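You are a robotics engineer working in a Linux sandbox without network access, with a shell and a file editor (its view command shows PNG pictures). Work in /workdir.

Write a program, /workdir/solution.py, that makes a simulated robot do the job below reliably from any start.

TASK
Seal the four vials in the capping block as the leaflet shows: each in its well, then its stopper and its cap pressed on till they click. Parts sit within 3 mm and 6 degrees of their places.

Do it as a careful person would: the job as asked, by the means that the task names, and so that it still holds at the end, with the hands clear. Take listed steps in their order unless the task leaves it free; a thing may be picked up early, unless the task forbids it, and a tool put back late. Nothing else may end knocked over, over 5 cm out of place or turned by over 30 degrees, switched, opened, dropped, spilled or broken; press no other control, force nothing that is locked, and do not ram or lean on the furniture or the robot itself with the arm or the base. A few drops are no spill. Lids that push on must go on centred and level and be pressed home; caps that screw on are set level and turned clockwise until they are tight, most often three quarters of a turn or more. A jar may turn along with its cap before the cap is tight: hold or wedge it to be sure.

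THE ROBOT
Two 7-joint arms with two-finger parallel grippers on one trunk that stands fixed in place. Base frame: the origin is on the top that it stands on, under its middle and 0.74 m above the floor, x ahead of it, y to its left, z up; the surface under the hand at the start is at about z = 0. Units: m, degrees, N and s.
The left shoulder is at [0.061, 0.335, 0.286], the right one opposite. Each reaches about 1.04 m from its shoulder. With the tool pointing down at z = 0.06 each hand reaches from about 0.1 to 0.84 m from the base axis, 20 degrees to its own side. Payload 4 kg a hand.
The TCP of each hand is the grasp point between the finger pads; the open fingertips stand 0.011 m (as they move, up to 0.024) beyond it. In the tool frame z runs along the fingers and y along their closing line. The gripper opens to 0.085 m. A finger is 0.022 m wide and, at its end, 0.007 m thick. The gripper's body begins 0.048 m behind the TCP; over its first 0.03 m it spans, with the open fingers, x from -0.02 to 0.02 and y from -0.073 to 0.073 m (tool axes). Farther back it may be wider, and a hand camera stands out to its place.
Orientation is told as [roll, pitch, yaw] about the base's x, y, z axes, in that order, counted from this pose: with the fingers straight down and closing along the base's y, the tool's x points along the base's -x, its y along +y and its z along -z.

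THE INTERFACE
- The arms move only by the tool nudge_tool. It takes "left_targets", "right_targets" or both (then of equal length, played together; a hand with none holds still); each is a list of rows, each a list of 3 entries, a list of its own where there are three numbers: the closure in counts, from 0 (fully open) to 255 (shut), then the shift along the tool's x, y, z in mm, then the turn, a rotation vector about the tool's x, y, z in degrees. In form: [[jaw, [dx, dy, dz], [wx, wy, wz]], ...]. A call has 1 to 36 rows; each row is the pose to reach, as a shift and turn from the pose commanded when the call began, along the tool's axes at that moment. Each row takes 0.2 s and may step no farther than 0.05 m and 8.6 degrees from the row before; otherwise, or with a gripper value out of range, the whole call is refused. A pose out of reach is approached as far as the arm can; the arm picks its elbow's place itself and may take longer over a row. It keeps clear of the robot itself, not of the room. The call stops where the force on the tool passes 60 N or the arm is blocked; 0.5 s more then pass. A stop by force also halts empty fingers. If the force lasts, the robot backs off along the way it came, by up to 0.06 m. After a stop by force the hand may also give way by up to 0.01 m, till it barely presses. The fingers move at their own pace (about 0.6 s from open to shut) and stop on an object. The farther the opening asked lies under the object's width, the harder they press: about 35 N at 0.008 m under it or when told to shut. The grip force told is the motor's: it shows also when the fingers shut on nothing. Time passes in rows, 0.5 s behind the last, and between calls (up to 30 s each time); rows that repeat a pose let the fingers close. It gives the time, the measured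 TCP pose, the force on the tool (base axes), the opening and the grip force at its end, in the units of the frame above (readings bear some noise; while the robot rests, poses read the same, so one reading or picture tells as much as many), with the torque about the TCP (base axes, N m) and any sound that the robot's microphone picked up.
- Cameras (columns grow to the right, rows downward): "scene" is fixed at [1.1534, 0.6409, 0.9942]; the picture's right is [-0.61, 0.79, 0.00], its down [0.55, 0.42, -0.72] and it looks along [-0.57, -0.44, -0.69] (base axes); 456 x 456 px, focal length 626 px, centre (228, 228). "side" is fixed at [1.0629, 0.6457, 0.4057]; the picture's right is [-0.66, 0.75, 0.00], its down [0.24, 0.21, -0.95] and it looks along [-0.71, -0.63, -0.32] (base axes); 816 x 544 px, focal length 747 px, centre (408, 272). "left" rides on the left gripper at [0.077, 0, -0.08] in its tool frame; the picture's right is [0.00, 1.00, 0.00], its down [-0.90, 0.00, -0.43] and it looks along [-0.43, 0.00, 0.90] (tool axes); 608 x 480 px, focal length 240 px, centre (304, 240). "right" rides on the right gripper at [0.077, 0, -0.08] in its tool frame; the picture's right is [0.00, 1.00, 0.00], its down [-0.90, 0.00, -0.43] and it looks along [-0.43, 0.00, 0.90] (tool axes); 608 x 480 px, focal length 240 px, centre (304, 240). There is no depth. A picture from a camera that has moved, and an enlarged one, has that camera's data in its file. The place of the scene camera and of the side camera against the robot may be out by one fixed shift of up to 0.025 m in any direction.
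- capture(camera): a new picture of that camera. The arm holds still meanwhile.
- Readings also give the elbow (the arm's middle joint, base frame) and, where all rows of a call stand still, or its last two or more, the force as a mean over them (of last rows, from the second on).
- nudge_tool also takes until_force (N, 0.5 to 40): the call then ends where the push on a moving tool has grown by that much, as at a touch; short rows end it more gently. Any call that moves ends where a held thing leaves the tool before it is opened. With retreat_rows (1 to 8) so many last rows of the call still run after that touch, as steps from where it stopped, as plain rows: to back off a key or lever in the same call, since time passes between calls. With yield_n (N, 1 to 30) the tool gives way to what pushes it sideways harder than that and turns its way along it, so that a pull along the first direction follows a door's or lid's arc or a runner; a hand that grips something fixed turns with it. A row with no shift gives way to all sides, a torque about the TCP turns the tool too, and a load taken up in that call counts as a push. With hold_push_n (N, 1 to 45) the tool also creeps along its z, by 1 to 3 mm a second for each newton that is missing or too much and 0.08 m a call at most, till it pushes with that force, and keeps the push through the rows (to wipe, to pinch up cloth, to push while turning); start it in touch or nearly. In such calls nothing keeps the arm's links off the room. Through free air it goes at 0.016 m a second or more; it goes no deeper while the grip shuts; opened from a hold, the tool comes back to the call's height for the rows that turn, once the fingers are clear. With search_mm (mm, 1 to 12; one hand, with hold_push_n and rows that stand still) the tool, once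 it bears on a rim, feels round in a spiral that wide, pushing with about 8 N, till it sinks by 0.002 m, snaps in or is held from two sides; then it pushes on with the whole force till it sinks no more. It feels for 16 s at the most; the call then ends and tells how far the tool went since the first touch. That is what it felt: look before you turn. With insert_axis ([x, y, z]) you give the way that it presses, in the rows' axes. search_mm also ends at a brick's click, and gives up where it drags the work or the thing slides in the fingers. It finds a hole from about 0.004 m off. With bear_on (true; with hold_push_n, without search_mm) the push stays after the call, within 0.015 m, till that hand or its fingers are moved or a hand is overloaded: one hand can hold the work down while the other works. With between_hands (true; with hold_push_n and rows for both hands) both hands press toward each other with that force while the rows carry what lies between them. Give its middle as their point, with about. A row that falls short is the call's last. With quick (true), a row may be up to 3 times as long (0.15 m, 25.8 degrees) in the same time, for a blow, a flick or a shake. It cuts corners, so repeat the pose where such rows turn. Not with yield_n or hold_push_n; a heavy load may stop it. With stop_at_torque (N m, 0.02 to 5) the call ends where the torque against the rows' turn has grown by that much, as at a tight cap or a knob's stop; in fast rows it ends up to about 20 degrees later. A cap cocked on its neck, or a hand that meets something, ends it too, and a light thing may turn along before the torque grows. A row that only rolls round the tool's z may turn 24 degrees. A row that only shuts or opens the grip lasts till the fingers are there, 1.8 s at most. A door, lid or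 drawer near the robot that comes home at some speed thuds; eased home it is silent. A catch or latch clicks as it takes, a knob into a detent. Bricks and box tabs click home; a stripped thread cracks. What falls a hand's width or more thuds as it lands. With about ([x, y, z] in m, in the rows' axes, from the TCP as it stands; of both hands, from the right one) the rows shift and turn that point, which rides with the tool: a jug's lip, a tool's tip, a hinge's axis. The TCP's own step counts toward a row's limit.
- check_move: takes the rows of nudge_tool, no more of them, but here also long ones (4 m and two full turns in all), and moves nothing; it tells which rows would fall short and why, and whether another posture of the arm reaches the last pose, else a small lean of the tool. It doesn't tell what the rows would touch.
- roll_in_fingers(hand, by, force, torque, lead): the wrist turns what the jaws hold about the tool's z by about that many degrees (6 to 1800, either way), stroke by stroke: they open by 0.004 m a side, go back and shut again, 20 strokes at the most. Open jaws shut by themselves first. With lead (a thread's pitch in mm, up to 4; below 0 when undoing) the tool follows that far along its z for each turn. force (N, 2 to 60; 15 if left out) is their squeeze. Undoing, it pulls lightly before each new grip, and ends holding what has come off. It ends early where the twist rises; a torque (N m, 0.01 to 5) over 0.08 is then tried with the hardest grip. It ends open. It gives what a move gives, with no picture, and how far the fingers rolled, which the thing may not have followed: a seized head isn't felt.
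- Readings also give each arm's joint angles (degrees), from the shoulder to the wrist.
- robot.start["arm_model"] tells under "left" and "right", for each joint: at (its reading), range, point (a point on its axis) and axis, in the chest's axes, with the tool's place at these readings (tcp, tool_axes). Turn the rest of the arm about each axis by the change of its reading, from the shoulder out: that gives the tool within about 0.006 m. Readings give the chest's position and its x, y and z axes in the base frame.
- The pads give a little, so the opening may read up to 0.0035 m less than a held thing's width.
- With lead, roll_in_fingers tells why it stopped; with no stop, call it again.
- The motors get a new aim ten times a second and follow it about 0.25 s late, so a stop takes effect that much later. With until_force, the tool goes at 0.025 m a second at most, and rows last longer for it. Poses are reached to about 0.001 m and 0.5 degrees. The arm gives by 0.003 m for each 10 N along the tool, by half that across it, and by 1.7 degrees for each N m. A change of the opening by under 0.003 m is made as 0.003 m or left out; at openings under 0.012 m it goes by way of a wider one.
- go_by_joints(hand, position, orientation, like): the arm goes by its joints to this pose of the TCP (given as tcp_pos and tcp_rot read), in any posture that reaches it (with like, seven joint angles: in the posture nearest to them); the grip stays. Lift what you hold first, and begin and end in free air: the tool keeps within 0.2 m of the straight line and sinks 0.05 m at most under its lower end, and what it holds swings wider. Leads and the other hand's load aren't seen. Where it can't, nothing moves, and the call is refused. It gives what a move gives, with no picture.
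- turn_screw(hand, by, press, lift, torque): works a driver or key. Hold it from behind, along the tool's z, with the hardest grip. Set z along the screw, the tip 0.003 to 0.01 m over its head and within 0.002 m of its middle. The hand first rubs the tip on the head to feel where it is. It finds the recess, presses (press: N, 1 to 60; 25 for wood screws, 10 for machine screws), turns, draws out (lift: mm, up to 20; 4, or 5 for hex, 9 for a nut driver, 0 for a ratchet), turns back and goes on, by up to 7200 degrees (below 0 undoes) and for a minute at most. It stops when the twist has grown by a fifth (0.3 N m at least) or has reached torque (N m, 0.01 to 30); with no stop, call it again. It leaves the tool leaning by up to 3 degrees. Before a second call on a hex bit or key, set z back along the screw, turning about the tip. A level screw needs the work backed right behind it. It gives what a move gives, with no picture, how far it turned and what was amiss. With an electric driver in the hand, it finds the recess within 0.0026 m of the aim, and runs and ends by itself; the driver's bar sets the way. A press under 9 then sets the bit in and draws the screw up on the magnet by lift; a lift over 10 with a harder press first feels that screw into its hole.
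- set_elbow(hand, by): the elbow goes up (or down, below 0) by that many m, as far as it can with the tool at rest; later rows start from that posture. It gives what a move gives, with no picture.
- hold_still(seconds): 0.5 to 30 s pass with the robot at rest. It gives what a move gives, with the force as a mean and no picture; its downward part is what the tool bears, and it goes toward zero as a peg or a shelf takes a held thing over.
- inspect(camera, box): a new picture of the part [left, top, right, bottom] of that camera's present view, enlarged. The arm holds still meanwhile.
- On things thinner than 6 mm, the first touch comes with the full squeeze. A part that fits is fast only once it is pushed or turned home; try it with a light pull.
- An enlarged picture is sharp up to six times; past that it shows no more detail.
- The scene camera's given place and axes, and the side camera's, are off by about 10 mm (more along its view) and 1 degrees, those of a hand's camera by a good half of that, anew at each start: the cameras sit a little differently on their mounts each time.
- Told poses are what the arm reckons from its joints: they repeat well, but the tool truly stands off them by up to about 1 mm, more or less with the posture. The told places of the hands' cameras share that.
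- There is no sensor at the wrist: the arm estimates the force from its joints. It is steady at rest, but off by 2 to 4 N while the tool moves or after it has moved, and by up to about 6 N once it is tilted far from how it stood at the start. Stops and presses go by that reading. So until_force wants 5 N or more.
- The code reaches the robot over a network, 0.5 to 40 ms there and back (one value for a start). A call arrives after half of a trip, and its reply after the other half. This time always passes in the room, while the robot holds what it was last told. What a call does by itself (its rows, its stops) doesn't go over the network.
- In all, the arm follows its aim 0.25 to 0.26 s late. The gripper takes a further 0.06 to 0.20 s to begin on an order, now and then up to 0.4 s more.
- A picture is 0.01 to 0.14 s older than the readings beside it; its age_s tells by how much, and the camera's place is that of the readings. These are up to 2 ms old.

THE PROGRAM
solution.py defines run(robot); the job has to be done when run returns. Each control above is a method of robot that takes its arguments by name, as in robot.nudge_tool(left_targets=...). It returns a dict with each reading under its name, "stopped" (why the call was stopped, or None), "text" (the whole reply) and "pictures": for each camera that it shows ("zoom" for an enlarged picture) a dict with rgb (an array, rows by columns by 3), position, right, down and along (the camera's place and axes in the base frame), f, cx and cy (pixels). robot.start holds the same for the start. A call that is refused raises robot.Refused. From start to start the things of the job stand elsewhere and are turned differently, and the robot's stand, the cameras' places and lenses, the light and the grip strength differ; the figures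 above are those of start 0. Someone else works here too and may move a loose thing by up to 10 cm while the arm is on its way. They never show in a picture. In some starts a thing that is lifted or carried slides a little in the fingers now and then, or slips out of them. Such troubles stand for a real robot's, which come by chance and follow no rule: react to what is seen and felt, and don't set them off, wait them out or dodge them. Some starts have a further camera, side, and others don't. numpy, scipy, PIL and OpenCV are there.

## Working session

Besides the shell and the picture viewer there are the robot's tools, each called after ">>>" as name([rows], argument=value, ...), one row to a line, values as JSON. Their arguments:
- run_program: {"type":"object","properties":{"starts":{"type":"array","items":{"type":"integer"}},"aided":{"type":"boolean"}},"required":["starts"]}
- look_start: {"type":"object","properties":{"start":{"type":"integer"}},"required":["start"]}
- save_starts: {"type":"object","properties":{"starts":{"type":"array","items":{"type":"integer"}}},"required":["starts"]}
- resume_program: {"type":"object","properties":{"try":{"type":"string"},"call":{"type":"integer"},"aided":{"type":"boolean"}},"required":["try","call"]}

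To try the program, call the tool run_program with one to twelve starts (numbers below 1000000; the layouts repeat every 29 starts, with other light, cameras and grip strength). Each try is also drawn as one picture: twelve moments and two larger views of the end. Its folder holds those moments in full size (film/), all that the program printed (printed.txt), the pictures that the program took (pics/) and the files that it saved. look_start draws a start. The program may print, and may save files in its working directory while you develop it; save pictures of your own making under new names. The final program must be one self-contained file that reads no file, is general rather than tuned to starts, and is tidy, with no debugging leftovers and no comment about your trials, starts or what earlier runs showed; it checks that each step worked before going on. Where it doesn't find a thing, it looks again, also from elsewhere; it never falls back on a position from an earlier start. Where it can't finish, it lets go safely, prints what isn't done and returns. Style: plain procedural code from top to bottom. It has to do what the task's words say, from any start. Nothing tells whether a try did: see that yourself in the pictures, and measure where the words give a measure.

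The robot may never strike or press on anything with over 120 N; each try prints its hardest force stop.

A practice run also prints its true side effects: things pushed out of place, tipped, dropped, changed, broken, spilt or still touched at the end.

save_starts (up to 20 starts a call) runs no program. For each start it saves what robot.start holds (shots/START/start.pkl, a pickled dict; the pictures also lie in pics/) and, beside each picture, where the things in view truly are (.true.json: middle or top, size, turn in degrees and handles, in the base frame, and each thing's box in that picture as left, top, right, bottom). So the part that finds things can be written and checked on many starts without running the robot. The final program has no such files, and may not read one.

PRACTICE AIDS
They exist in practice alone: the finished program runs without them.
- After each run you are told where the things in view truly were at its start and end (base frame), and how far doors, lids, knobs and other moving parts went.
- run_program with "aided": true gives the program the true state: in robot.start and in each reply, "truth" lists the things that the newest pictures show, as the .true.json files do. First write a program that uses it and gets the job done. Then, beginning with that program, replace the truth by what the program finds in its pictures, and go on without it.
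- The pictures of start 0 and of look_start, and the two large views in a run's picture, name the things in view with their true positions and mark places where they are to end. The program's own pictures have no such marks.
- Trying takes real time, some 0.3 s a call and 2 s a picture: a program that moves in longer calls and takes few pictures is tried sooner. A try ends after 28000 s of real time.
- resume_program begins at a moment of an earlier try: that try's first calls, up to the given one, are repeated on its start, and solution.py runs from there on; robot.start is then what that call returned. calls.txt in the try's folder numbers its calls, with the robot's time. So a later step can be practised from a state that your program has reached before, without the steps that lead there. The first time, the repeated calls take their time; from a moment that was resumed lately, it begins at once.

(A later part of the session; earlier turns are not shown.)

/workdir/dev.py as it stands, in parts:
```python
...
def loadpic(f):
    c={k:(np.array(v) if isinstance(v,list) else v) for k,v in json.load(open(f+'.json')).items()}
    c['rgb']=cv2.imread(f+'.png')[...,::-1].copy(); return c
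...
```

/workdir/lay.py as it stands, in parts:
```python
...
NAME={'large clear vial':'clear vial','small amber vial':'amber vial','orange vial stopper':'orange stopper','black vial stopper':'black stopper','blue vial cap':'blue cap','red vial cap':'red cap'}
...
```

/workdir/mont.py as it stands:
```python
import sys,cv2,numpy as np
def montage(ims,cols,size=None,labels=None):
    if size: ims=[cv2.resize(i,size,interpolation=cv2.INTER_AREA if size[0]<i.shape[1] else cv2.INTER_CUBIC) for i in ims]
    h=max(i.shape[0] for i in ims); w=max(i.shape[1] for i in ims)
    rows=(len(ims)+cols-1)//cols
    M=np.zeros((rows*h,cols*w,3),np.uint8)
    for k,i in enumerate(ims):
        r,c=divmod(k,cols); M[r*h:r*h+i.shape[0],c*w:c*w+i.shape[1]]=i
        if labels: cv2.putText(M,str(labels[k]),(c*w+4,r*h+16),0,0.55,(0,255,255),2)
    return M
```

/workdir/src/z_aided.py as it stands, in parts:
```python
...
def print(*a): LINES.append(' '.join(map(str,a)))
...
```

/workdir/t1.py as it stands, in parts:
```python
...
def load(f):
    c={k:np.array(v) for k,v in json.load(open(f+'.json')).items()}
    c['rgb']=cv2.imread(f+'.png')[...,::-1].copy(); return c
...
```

```bash
cd /workdir && cat dev.py t1.py mrun.py lg.sh lay.py t8.py t7.py; ls runs/016_start1 runs/016_start1/pics | head -40; ls runs/016_start1/pics | wc -l; cat runs/016_start1/pics/005_*.json; python3 - <<'E'
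import pickle
R=pickle.load(open('runs/016_start1/rec.pkl','rb'))
print(len(R)); print([ (r['tag'],r['hand'][0]) for r in R])
print(R[0])
E
```

```text
import numpy as np,cv2,json,pickle,glob,os
from scipy.optimize import least_squares
from scipy.spatial.transform import Rotation as Ro
from mont import montage
np.set_printoptions(precision=4,suppress=True,linewidth=170)
def loadpic(f):
    c={k:(np.array(v) if isinstance(v,list) else v) for k,v in json.load(open(f+'.json')).items()}
    c['rgb']=cv2.imread(f+'.png')[...,::-1].copy(); return c
def proj(c,P):
    d=np.asarray(P)-c['position']; z=d@c['along']
    return np.stack([c['cx']+c['f']*(d@c['right'])/z,c['cy']+c['f']*(d@c['down'])/z],-1),z
def adj(c,x):
    A=np.stack([c['right'],c['down'],c['along']],1); B=A@Ro.from_rotvec(x[3:]).as_matrix()
    return dict(c,position=c['position']+A@x[:3],right=B[:,0],down=B[:,1],along=B[:,2])
def truecam(st,name):
    s=pickle.load(open('shots/%d/start.pkl'%st,'rb')); c=s['pictures'][name]
    H,W=c['rgb'].shape[:2]
    T=[t for t in json.load(open('shots/%d/pics/000_%s.true.json'%(st,name)))['things'] if 'box' in t and ('cap' in t['name'].split() or 'stopper' in t['name']) and min(t['box'][:2])>0 and t['box'][2]<W-1 and t['box'][3]<H-1]
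    P=np.array([t['centre'] for t in T]); uv=np.array([[(t['box'][0]+t['box'][2])/2,(t['box'][1]+t['box'][3])/2] for t in T])
    f=lambda x: np.r_[(proj(adj(c,x),P)[0]-uv).ravel(),x[:3]/0.02,x[3:]/0.02]
    r=least_squares(f,np.zeros(6),loss='soft_l1'); return adj(c,r.x),s
import cv2,json,numpy as np
from scipy.optimize import least_squares
from scipy.spatial.transform import Rotation as Ro
def load(f):
    c={k:np.array(v) for k,v in json.load(open(f+'.json')).items()}
    c['rgb']=cv2.imread(f+'.png')[...,::-1].copy(); return c
cams=[load('runs/004_start0/pics/'+n) for n in ['002_right','015_right','003_zoom','005_zoom']]+[load('runs/005_start0/pics/011_right')]
obs=[]
for ci,c in enumerate(cams):
    im=c['rgb'].astype(float)
    for col,ch in [('b',im[...,2]-im[...,0]),('r',im[...,0]-im[...,2])]:
        up=cv2.resize(ch,None,fx=4,fy=4,interpolation=cv2.INTER_CUBIC)
        thr=65 if col=='b' else 52
        cs,hi=cv2.findContours((up>thr).astype(np.uint8),cv2.RETR_CCOMP,cv2.CHAIN_APPROX_NONE)
        for k,cc in enumerate(cs):
            if hi[0][k][3]>=0 and cv2.contourArea(cc)>16*500:
                for q,name in [(cc,'in'),(cs[hi[0][k][3]],'out')]:
                    uv=(q[::8,0]+0.5)/4
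                    obs.append((ci,col,name,uv))
def back(c,uv,x,z):
    A=np.stack([c['right'],c['down'],c['along']],1)
    p=c['position']+A@x[:3]; A=A@Ro.from_rotvec(x[3:6]).as_matrix()
    d=np.c_[(uv[:,0]-c['cx'])/c['f'],(uv[:,1]-c['cy'])/c['f'],np.ones(len(uv))]@A.T
    return (p+d*((z-p[2])/d[:,2])[:,None])[:,:2]
def res(x,show=False):
    out=[]
    for ci,col,name,uv in obs:
        P=back(cams[ci],uv,x,0.026)
        m=P.mean(0)
        cx=0.375+np.sign(m[0]-0.375)*(x[6] if col=='b' else x[7])
        r=x[8+(col=='r')*2+(name=='out')]
        e=np.hypot(P[:,0]-cx,P[:,1]-0.1)-r
        out.append(e*1000)
        if show: print(ci,col,name,m,e.mean()*1000,e.std()*1000)
    return np.concatenate(out)
s=least_squares(res,[0,0,0,0,0,0,.1,.03,.027,.032,.024,.028],loss='soft_l1')
print(s.x[:3],np.degrees(s.x[3:6]),s.x[6:]); res(s.x,True)
import cv2,glob,sys
from mont import *
fs=[f for f in sorted(glob.glob(sys.argv[1]+'/pics/*.png')) if not f.split('/')[-1].startswith('000')]
a=int(sys.argv[2]) if len(sys.argv)>2 else 0; b=int(sys.argv[3]) if len(sys.argv)>3 else 99
cols=int(sys.argv[4]) if len(sys.argv)>4 else 4
fs=fs[a:b]
w=1600//cols
cv2.imwrite('v/c.png',montage([cv2.imread(f) for f in fs],cols,size=(w,w*3//4),labels=[f.split('/')[-1][:-4] for f in fs]))
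#!/bin/bash
sed 's/stopped in row.*tool got/STOP/' $1/log.txt | cut -c1-${2:-190}
import pickle,json,glob,os,numpy as np
NAME={'large clear vial':'clear vial','small amber vial':'amber vial','orange vial stopper':'orange stopper','black vial stopper':'black stopper','blue vial cap':'blue cap','red vial cap':'red cap'}
def layout(n):
    d='shots/%d'%n; th={}
    for f in glob.glob(d+'/pics/*.true.json'):
        for t in json.load(open(f))['things']: th[(t['name'],tuple(t['centre']))]=t
    parts=[dict(kind=NAME[k[0]],at=np.array(k[1][:2])) for k in sorted(th) if k[0] in NAME]
    b=[t for k,t in th.items() if 'block' in k[0]][0]
    leaf=[t for k,t in th.items() if 'leaflet' in k[0]]
    return parts,np.array([b['centre'][0],b['centre'][1],b['yaw']]),leaf
LAY=[n for n in range(29) if n!=14]+[43]
import time,sys
exec(open('src/a_head.py').read()+open('src/b_plan.py').read())
from lay import *
np.set_printoptions(precision=3,suppress=True,linewidth=170)
def setup(n):
    parts,block,leaf=layout(n)
    state.update(parts=parts,block=block,done=[0]*4,pose={h:parking(h) for h in HANDS},active=None)
    cor=[block[:2]+turn_z(block[2])[:2,:2]@(BLOCK_HALF*[a,b]) for a in(-1,1) for b in(-1,1)]
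    state['area']=ConvexHull([p['at'] for p in parts]+cor+[[0,0]]).equations
def near(xy): return min(state['parts'],key=lambda p:np.hypot(*(p['at']-xy)))
if __name__=='__main__':
  for n,xy,h in [(5,(0.16,0.38),'left'),(2,(0.05,0.43),'left'),(7,(0.04,0.24),'left'),(20,(0.16,-0.34),'right'),(25,(-0.03,-0.32),'right')]:
    setup(n); p=near(xy); k=p['kind']; print(n,p)
    az=np.degrees(np.arctan2(*(p['at']-BASE[h])[::-1]))
    for tilt in(24,36,45):
      for dy in (10,20,30,45):
        S=np.array(stations(k,p['at'],0,PARTS[k]['height'],az+dy,tilt))
        sv=survey_poses(h,S,open_for(k,0.008),skip=p['at'])
        print(' ',tilt,dy,posture(h,S)[0][[0,2]].round(0).tolist(),'spare',sv[0].round(0),'body',sv[1],'th',sv[2],'unk',sv[3])
import time,sys
exec(open('src/a_head.py').read()+open('src/b_plan.py').read())
from lay import *
for n in [int(a) for a in sys.argv[1:]] or LAY:
    parts,block,leaf=layout(n)
    state.update(parts=parts,block=block,done=[0]*4,pose={h:parking(h) for h in HANDS},active=None)
    cor=[block[:2]+turn_z(block[2])[:2,:2]@(BLOCK_HALF*[a,b]) for a in(-1,1) for b in(-1,1)]
    state['area']=ConvexHull([p['at'] for p in parts]+cor+[[0,0]]).equations
    out=[];t0=time.time()
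    for li,role in enumerate(ROLES):
        for _ in range(4):
            c=[]
            for p in state['parts']:
                if PARTS[p['kind']]['role']!=role: continue
                for w,(o,ring) in enumerate(WELLS):
                    if ring==PARTS[p['kind']]['ring'] and state['done'][w]==li:
                        T=transfers(p['kind'],p['at'],well_place(w),seat_of(p['kind']))
                        c.append((T[0]['cost'] if T else 99,w,p,T))
            if not c: continue
            cost,w,p,T=min(c,key=lambda x:x[0])
            state['parts']=[q for q in state['parts'] if q is not p]
            s='NONE'
            for t in T[:12]:
                k=p['kind']; a=stations(k,p['at'],0,PARTS[k]['height'],t['take'],t['tilt']); b=stations(k,well_place(w),*seat_of(k),t['put'],t['tilt'])
                r1=routes(t['hand'],parking(t['hand']),a[0],0.06)
                r2=routes(t['hand'],a[1],b[0],0.05,load=dict(kind=k,foot=foot_in_hand(k,t['tilt'])))
                if r1 and r2: s='%s%d c%.1f r%.1f/%.1f z%.2f'%(t['hand'][0],t['tilt'],t['cost'],r1[0][0],r2[0][0],r2[0][1][:,2].max()); break
                s='NOROUTE'
            if s[0]=='N' or t['cost']>3 or r2[0][0]>2: out.append('%s(%.2f,%.2f)->%d %s'%(p['kind'],*p['at'],w,s))
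            state['done'][w]+=1
    print(flush=True,*[n,'%.0fs'%(time.time()-t0),'; '.join(out)])
runs/016_start1:
calls.txt
film
film.png
log.txt
pics
printed.txt
rec.pkl
solution.py

runs/016_start1/pics:
000_left.json
000_left.png
000_right.json
000_right.png
000_scene.json
000_scene.png
000_side.json
000_side.png
009_left.json
009_left.png
011_left.json
011_left.png
014_left.json
014_left.png
016_left.json
016_left.png
019_left.json
019_left.png
021_left.json
021_left.png
023_right.json
023_right.png
026_right.json
026_right.png
028_right.json
028_right.png
030_right.json
030_right.png
033_right.json
208
100
[('survey', 'l'), ('survey', 'l'), ('survey', 'l'), ('survey', 'l'), ('survey', 'l'), ('survey', 'l'), ('survey', 'r'), ('survey', 'r'), ('survey', 'r'), ('survey', 'r'), ('survey', 'r'), ('survey', 'r'), ('calib', 'l'), ('calib', 'l'), ('calib', 'l'), ('calib', 'l'), ('pick', 'l'), ('held', 'l'), ('lifted', 'l'), ('place', 'l'), ('above', 'l'), ('released', 'l'), ('pick', 'l'), ('held', 'l'), ('lifted', 'l'), ('place', 'l'), ('above', 'l'), ('released', 'l'), ('pick', 'l'), ('held', 'l'), ('lifted', 'l'), ('place', 'l'), ('above', 'l'), ('released', 'l'), ('pick', 'l'), ('held', 'l'), ('lifted', 'l'), ('place', 'l'), ('above', 'l'), ('released', 'l'), ('pick', 'l'), ('held', 'l'), ('lifted', 'l'), ('place', 'l'), ('above', 'l'), ('released', 'l'), ('pressed', 'l'), ('pick', 'l'), ('held', 'l'), ('lifted', 'l'), ('place', 'l'), ('above', 'l'), ('released', 'l'), ('pressed', 'l'), ('calib', 'r'), ('calib', 'r'), ('calib', 'r'), ('calib', 'r'), ('pick', 'r'), ('held', 'r'), ('lifted', 'r'), ('place', 'r'), ('above', 'r'), ('released', 'r'), ('pressed', 'r'), ('pick', 'r'), ('held', 'r'), ('lifted', 'r'), ('place', 'r'), ('above', 'r'), ('released', 'r'), ('pressed',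 'r'), ('pick', 'r'), ('held', 'r'), ('lifted', 'r'), ('place', 'r'), ('above', 'r'), ('released', 'r'), ('pressed', 'r'), ('pick', 'r'), ('held', 'r'), ('lifted', 'r'), ('place', 'r'), ('above', 'r'), ('released', 'r'), ('pressed', 'r'), ('pick', 'r'), ('held', 'r'), ('lifted', 'r'), ('place', 'r'), ('above', 'r'), ('released', 'r'), ('pressed', 'r'), ('pick', 'r'), ('held', 'r'), ('lifted', 'r'), ('place', 'r'), ('above', 'r'), ('released', 'r'), ('pressed', 'r')]
{'tag': 'survey', 'hand': 'left', 'tool': (array([0.3469, 0.2134, 0.3504]), array([[-6.14281458e-01,  7.89071793e-01, -4.89865992e-03],
       [ 7.89079277e-01,  6.14291072e-01,  6.10145194e-04],
       [ 3.49065142e-03, -3.49063015e-03, -9.99987815e-01]])), 'width': 0.0, 'truth': [{'name': 'vial capping block', 'centre': [0.363, 0.098, 0.013], 'size': [0.28, 0.076, 0.026], 'yaw': -178.0, 'tilt': 0, 'foot_top_z': [0.0, 0.026]}, {'name': 'large clear vial', 'centre': [0.627, 0.076, 0.044], 'size': [0.049, 0.049, 0.088], 'yaw': 127.0, 'tilt': 0, 'foot_top_z': [0.0, 0.088]}, {'name': 'small amber vial', 'centre': [0.422, 0.199, 0.035], 'size': [0.042, 0.042, 0.07], 'yaw': 82.0, 'tilt': 0, 'foot_top_z': [0.0, 0.07]}, {'name': 'small amber vial', 'centre': [0.746, 0.237, 0.035], 'size': [0.042, 0.042, 0.07], 'yaw': 70.0, 'tilt': 0, 'foot_top_z': [0.0, 0.07]}, {'name': 'large clear vial', 'centre': [0.727, 0.021, 0.044], 'size': [0.049, 0.049, 0.088], 'yaw': 11.0, 'tilt': 0, 'foot_top_z': [0.0, 0.088]}, {'name': 'orange vial stopper', 'centre': [0.337, 0.184, 0.006], 'size': [0.031, 0.031, 0.012], 'yaw': 167.0, 'tilt': 0, 'foot_top_z': [0.0, 0.012]}, {'name': 'blue vial cap', 'centre': [0.402, -0.058, 0.007], 'size': [0.036, 0.036, 0.014], 'yaw': -104.0, 'tilt': 0, 'foot_top_z': [0.0, 0.014]}, {'name': 'black vial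 stopper', 'centre': [0.495, -0.097, 0.006], 'size': [0.027, 0.027, 0.012], 'yaw': -61.0, 'tilt': 0, 'foot_top_z': [0.0, 0.012]}, {'name': 'red vial cap', 'centre': [0.24, -0.042, 0.007], 'size': [0.032, 0.032, 0.014], 'yaw': -108.0, 'tilt': 0, 'foot_top_z': [0.0, 0.014]}, {'name': 'black vial stopper', 'centre': [0.175, 0.126, 0.006], 'size': [0.027, 0.027, 0.012], 'yaw': 19.0, 'tilt': 0, 'foot_top_z': [0.0, 0.012]}, {'name': 'red vial cap', 'centre': [0.138, -0.041, 0.007], 'size': [0.032, 0.032, 0.014], 'yaw': 121.0, 'tilt': 0, 'foot_top_z': [0.0, 0.014]}, {'name': 'orange vial stopper', 'centre': [0.091, 0.118, 0.006], 'size': [0.031, 0.031, 0.012], 'yaw': 128.0, 'tilt': 0, 'foot_top_z': [0.0, 0.012]}, {'name': 'blue vial cap', 'centre': [0.256, 0.203, 0.007], 'size': [0.036, 0.036, 0.014], 'yaw': 160.0, 'tilt': 0, 'foot_top_z': [0.0, 0.014]}, {'name': 'vial sealing leaflet', 'centre': [0.428, -0.25, 0.133], 'size': [0.42, 0.193, 0.265], 'yaw': 174.0, 'tilt': 0, 'foot_top_z': [0.0, 0.265]}], 'pos': array([0.3005, 0.274 , 0.4309]), 'poses': {'left': array([3.47426995e-01, 2.13871956e-01, 3.50000000e-01, 3.08000000e+02,
       0.00000000e+00]), 'right': array([ 3.47426995e-01, -2.13871956e-01,  3.50000000e-01,  3.52000000e+02,
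        0.00000000e+00])}, 'done': [0, 0, 0, 0]}cat: 'runs/016_start1/pics/005_*.json': No such file or directory
```

```bash
cd /workdir && cat runs/016_start1/pics/009_left.json; python3 mrun.py runs/016_start1 0 12 3 && cp v/c.png v/s1.png; python3 mrun.py runs/016_start28 0 12 3 && cp v/c.png v/s28.png
```

```text
{"position": [0.3005, 0.274, 0.4309], "right": [0.7889, 0.6145, -0.0056], "down": [0.5575, -0.7117, 0.4275], "along": [0.2587, -0.3404, -0.904], "f": 240.3, "cx": 304.0, "cy": 240.0, "age_s": 0.044}
```

View /workdir/v/s1.png

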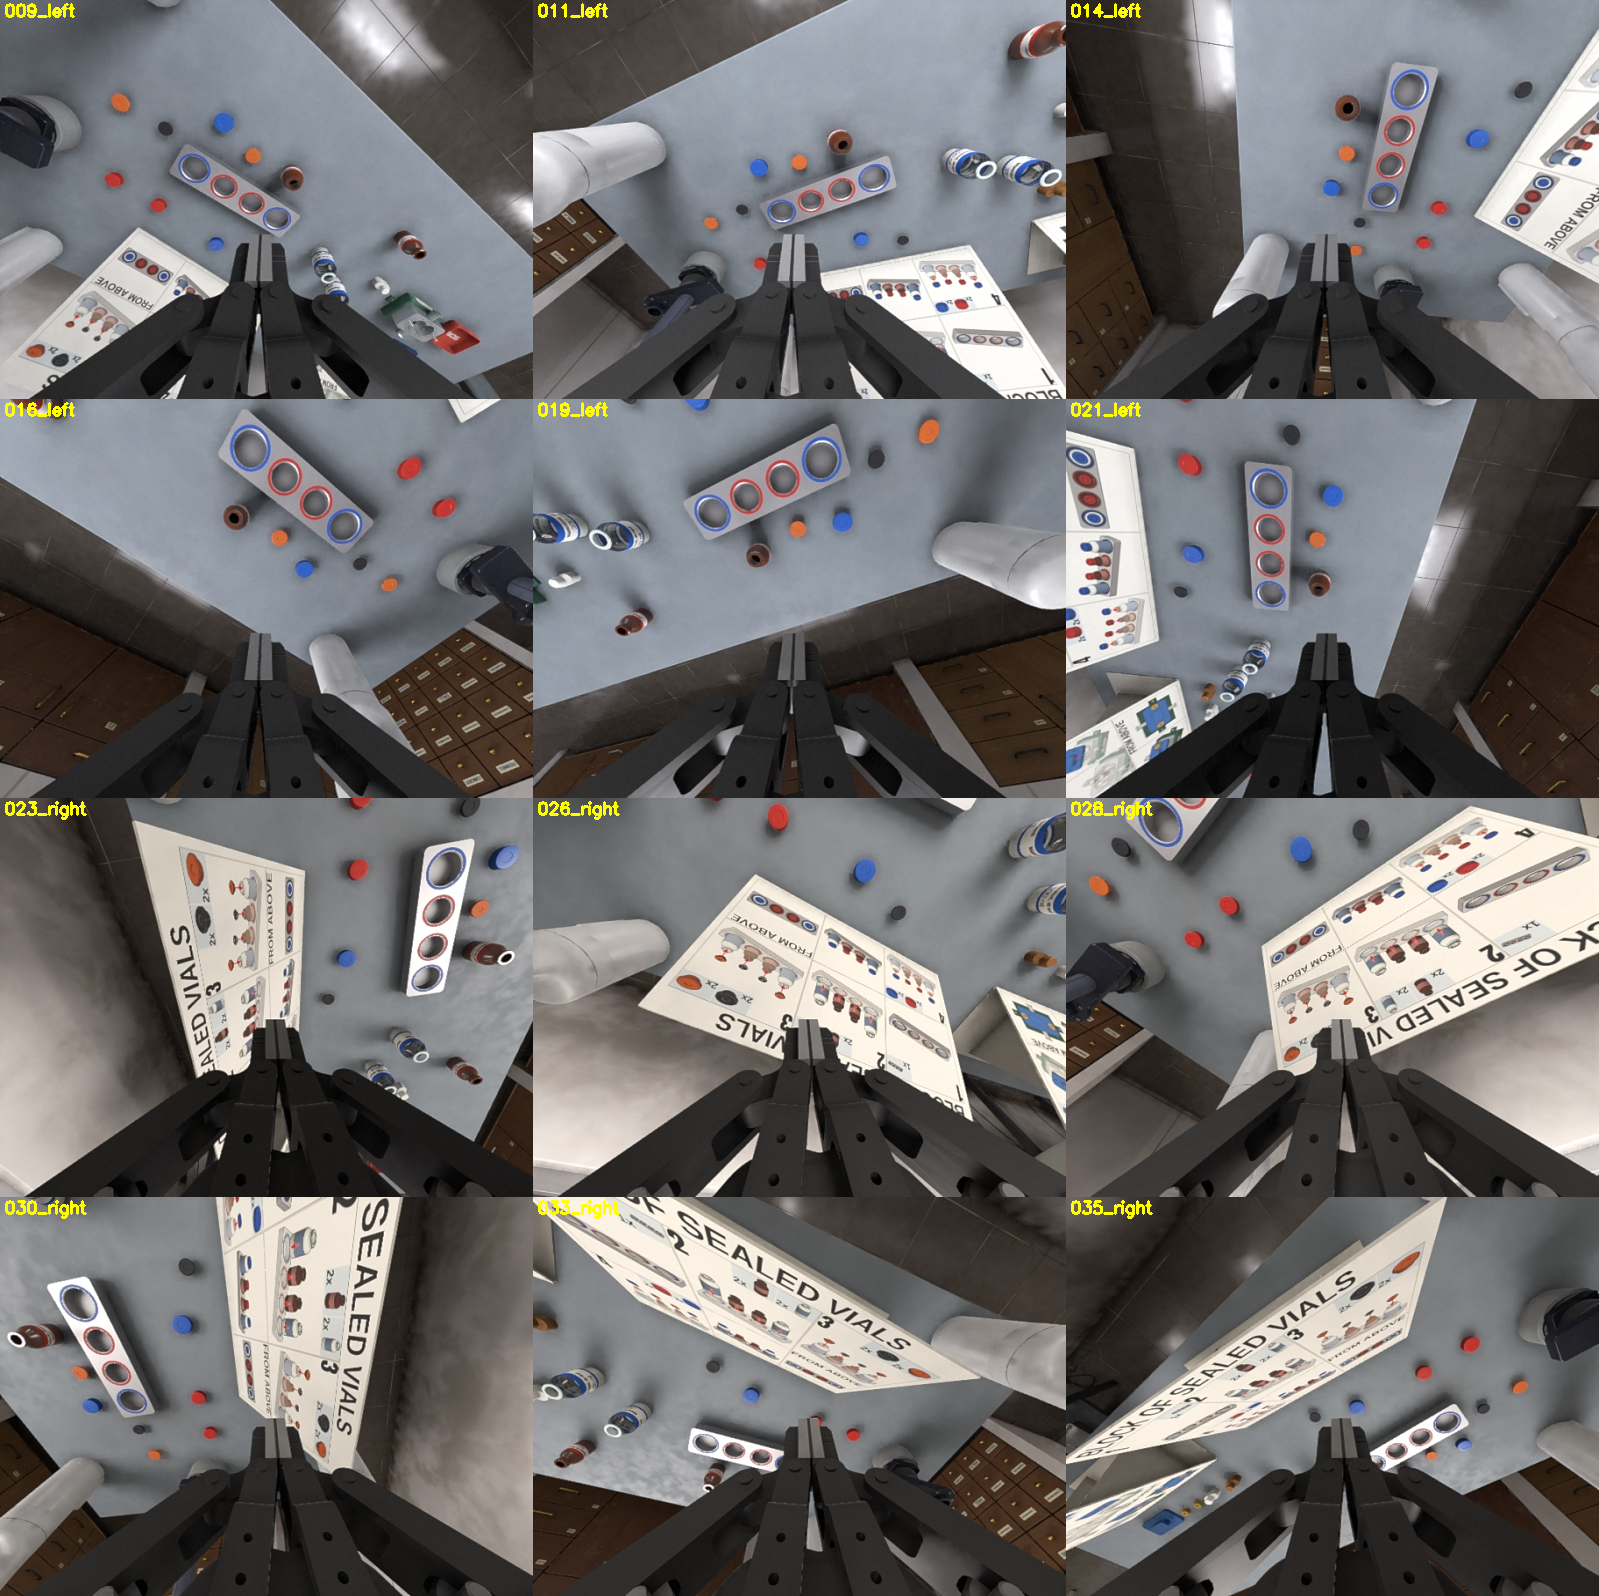

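View /workdir/v/s28.png

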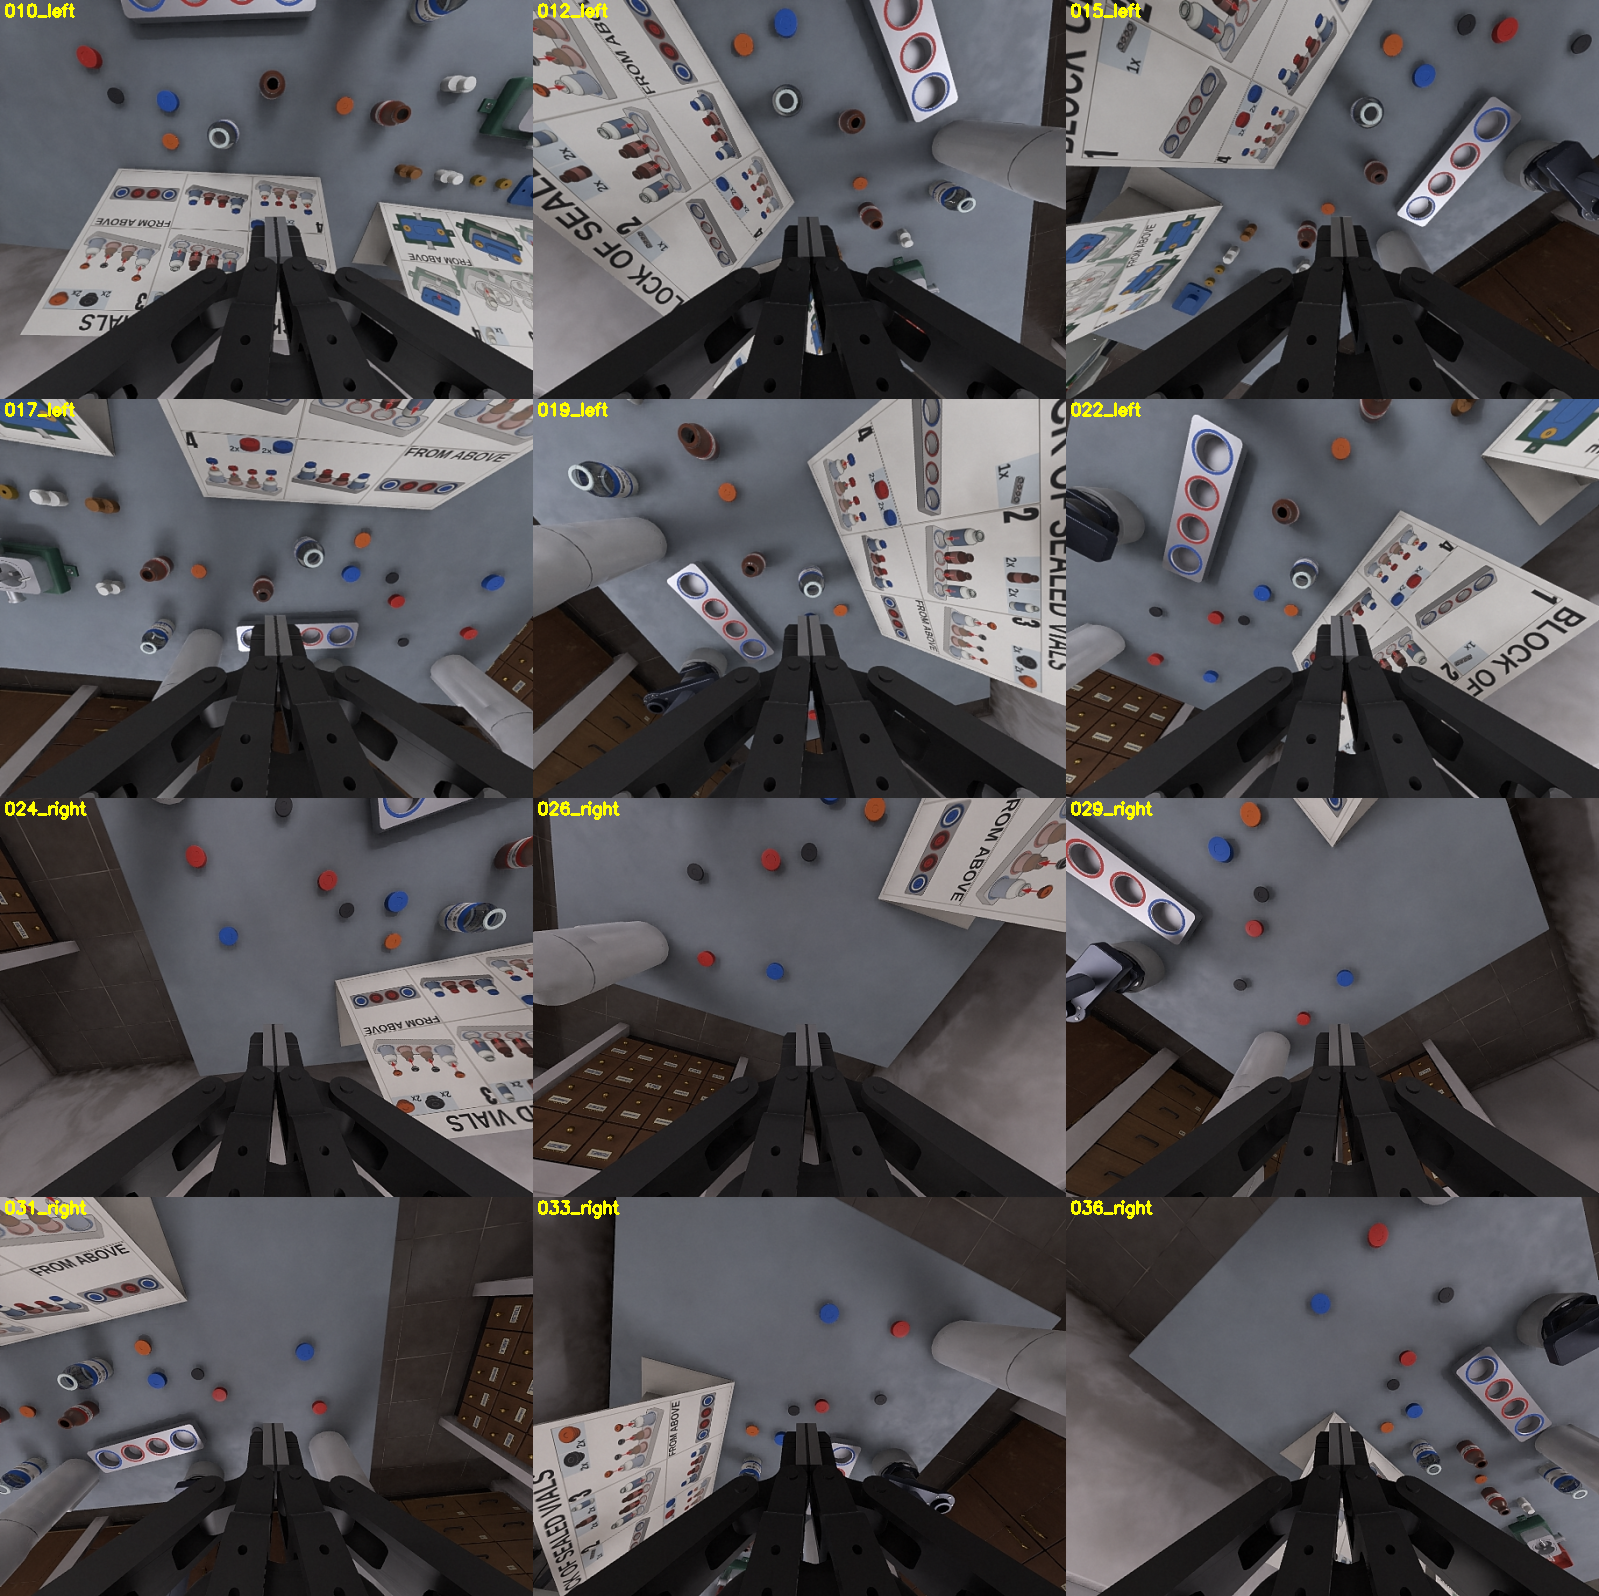

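```bash
cd /workdir && cat > ds.py <<'E'
import pickle,glob,json,numpy as np,cv2
from dev import loadpic,proj
from mont import montage
from lay import NAME
RUNS=['015_start26','016_start1','016_start2','016_start20','016_start28']
def load(run):
    R=pickle.load(open('runs/%s/rec.pkl'%run,'rb'))
    fs=[f[:-4] for f in sorted(glob.glob('runs/%s/pics/*.png'%run)) if not f.split('/')[-1].startswith('000') and 'scene' not in f]
    assert len(fs)==len(R),(len(fs),len(R))
    for r,f in zip(R,fs):
        r['pic']=loadpic(f); r['file']=f
        assert np.abs(r['pic']['position']-r['pos']).max()<1e-3
    return R
E
python3 - <<'E'
from ds import *
R=load('016_start28')
seen=set(); ims=[];lab=[]
for i,r in enumerate(R):
    if r['tag'] in('pick','lifted','place','above') and (r['tag'],r['kind']) not in seen:
        seen.add((r['tag'],r['kind'])); ims.append(r['pic']['rgb'][40:420,80:530,::-1]); lab.append('%d %s %s'%(i,r['tag'],r['kind']))
cv2.imwrite('v/c.png',montage(ims,4,size=(450,380),labels=lab))
E
```

```text
(no output)
```

View /workdir/v/c.png

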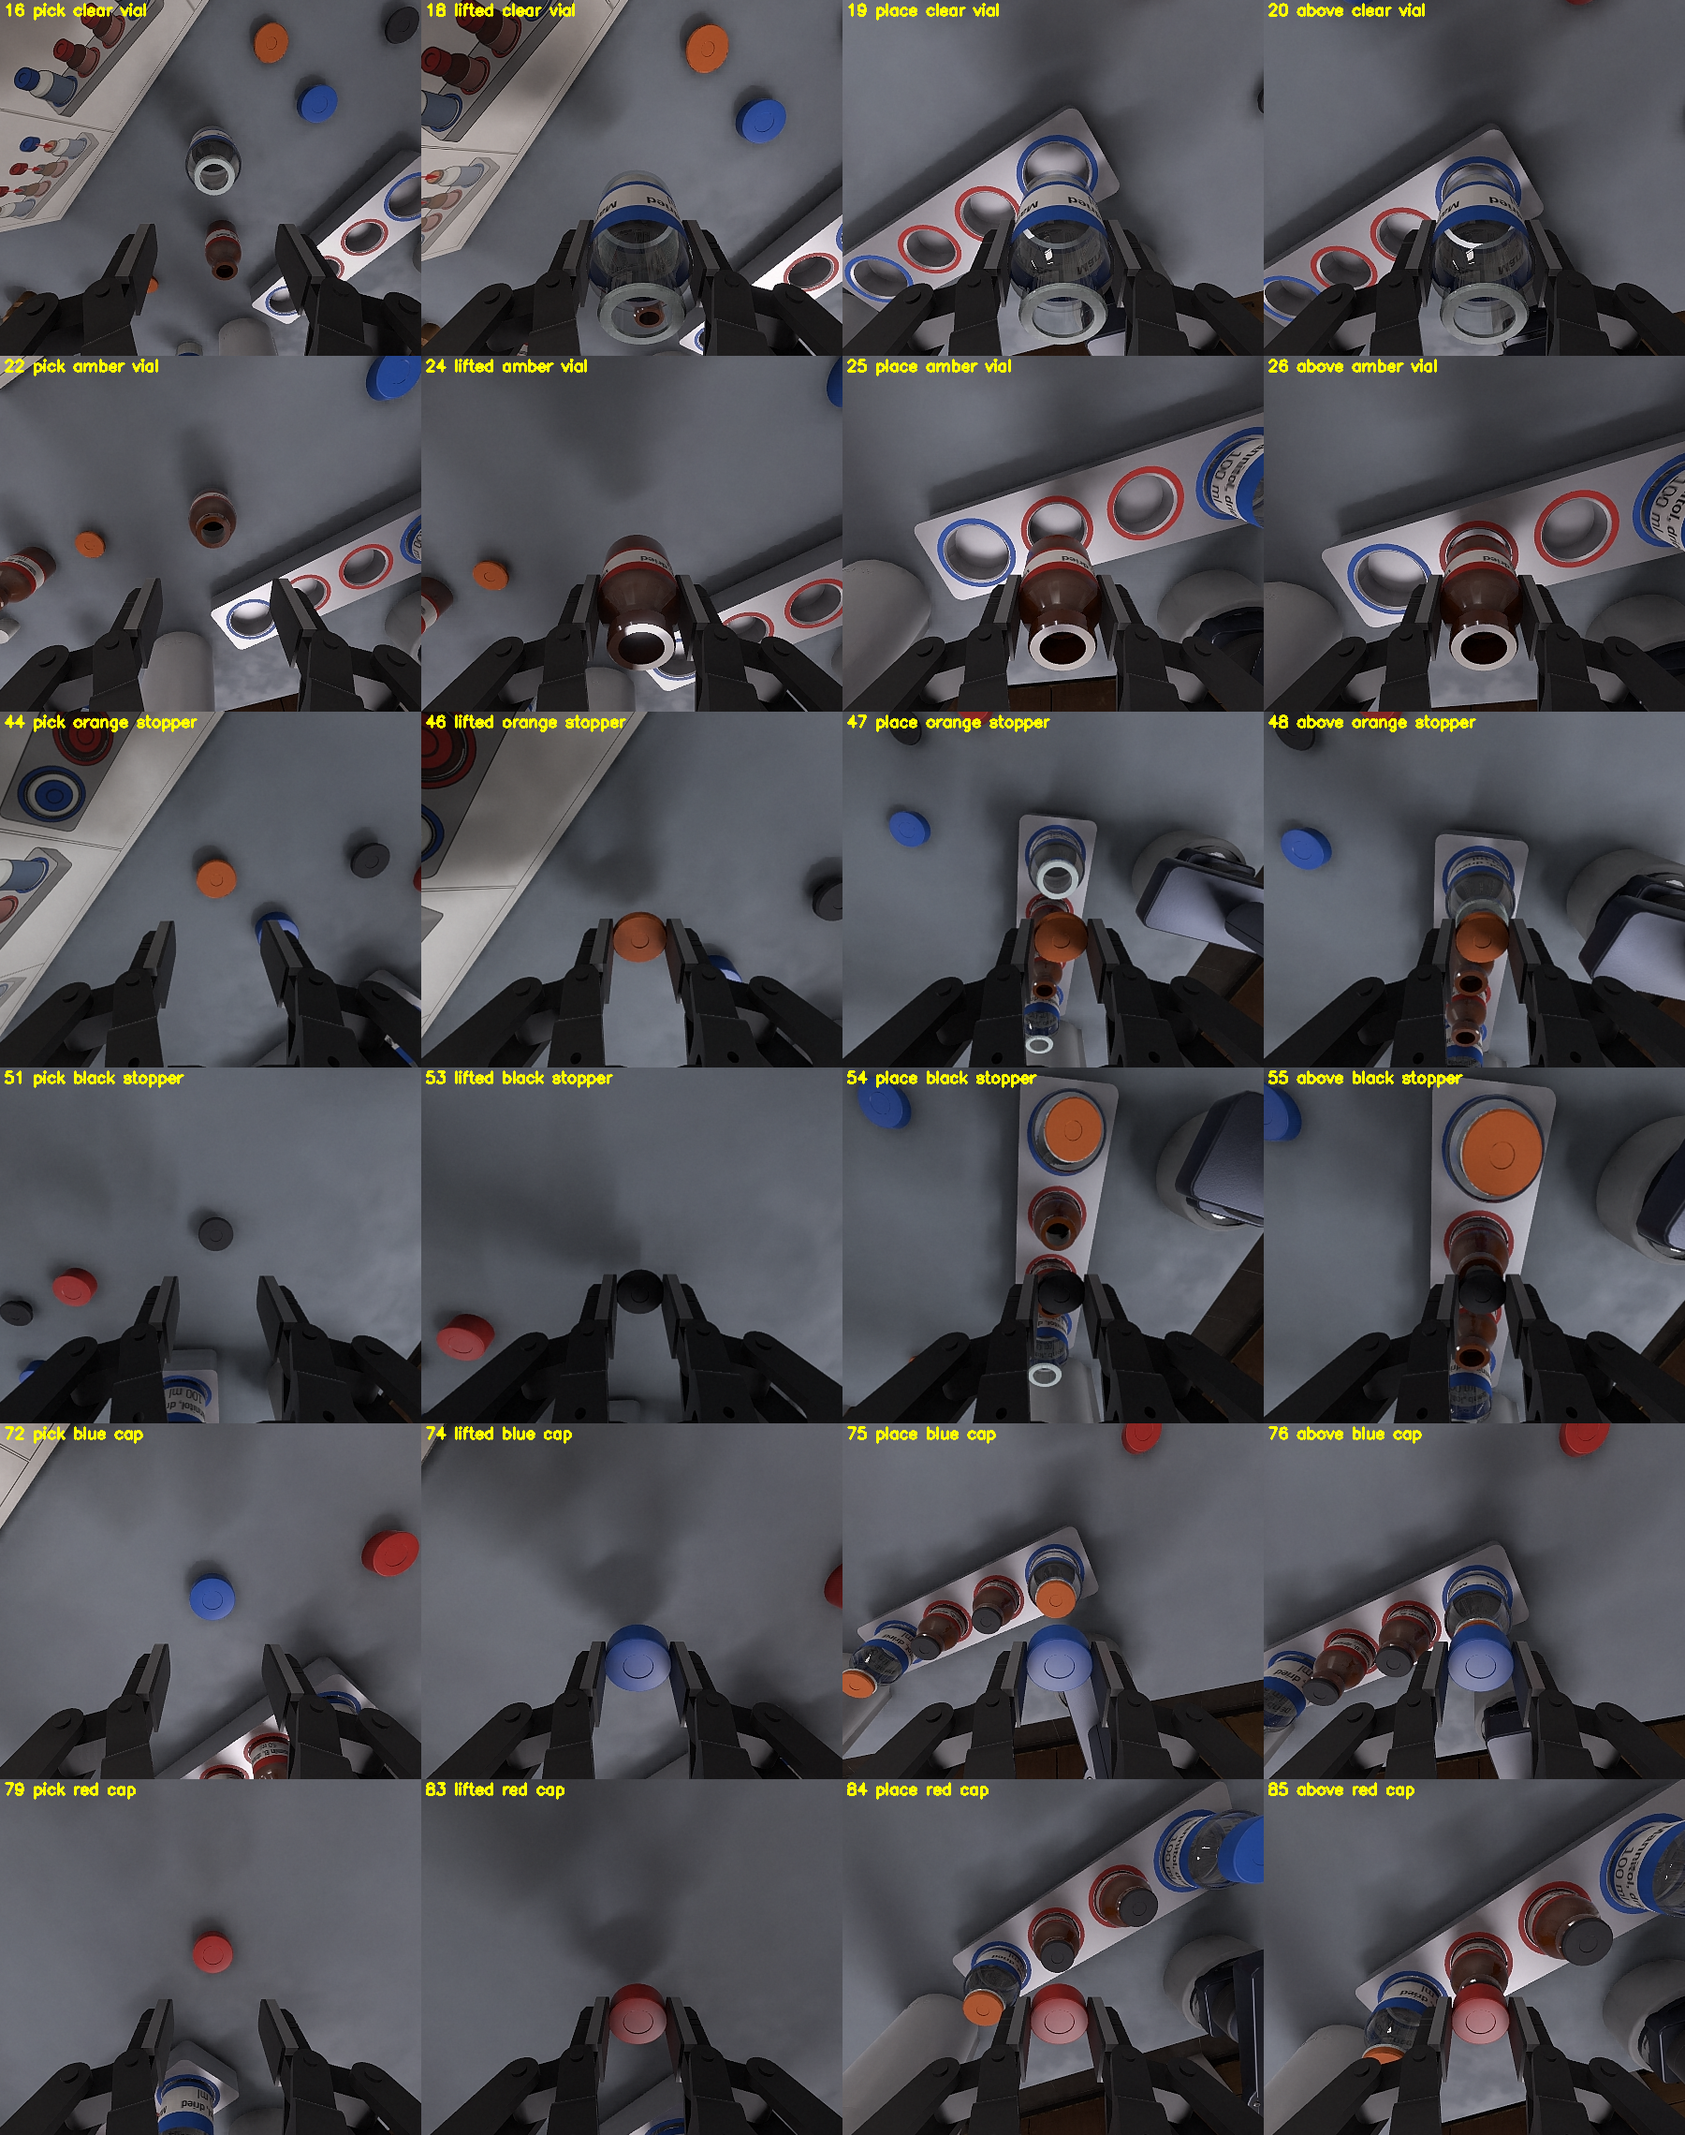

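```bash
cd /workdir && python3 - <<'E'
from ds import *
ims=[];lab=[]
for run in RUNS:
    R=load(run); seen=set()
    for i,r in enumerate(R):
        if r['tag']=='pick' and (r['kind'],r['hand']) not in seen:
            seen.add((r['kind'],r['hand']))
            im=r['pic']['rgb'][165:285,245:365,::-1]
            ims.append((r['kind'],cv2.resize(im,None,fx=2,fy=2,interpolation=cv2.INTER_CUBIC))); lab.append('%s %d'%(run[-7:],i))
o=sorted(range(len(ims)),key=lambda k:ims[k][0])
print(len(o))
cv2.imwrite('v/c.png',montage([ims[k][1] for k in o],7,size=(240,240),labels=[lab[k] for k in o]))
E
```

```text
30
```

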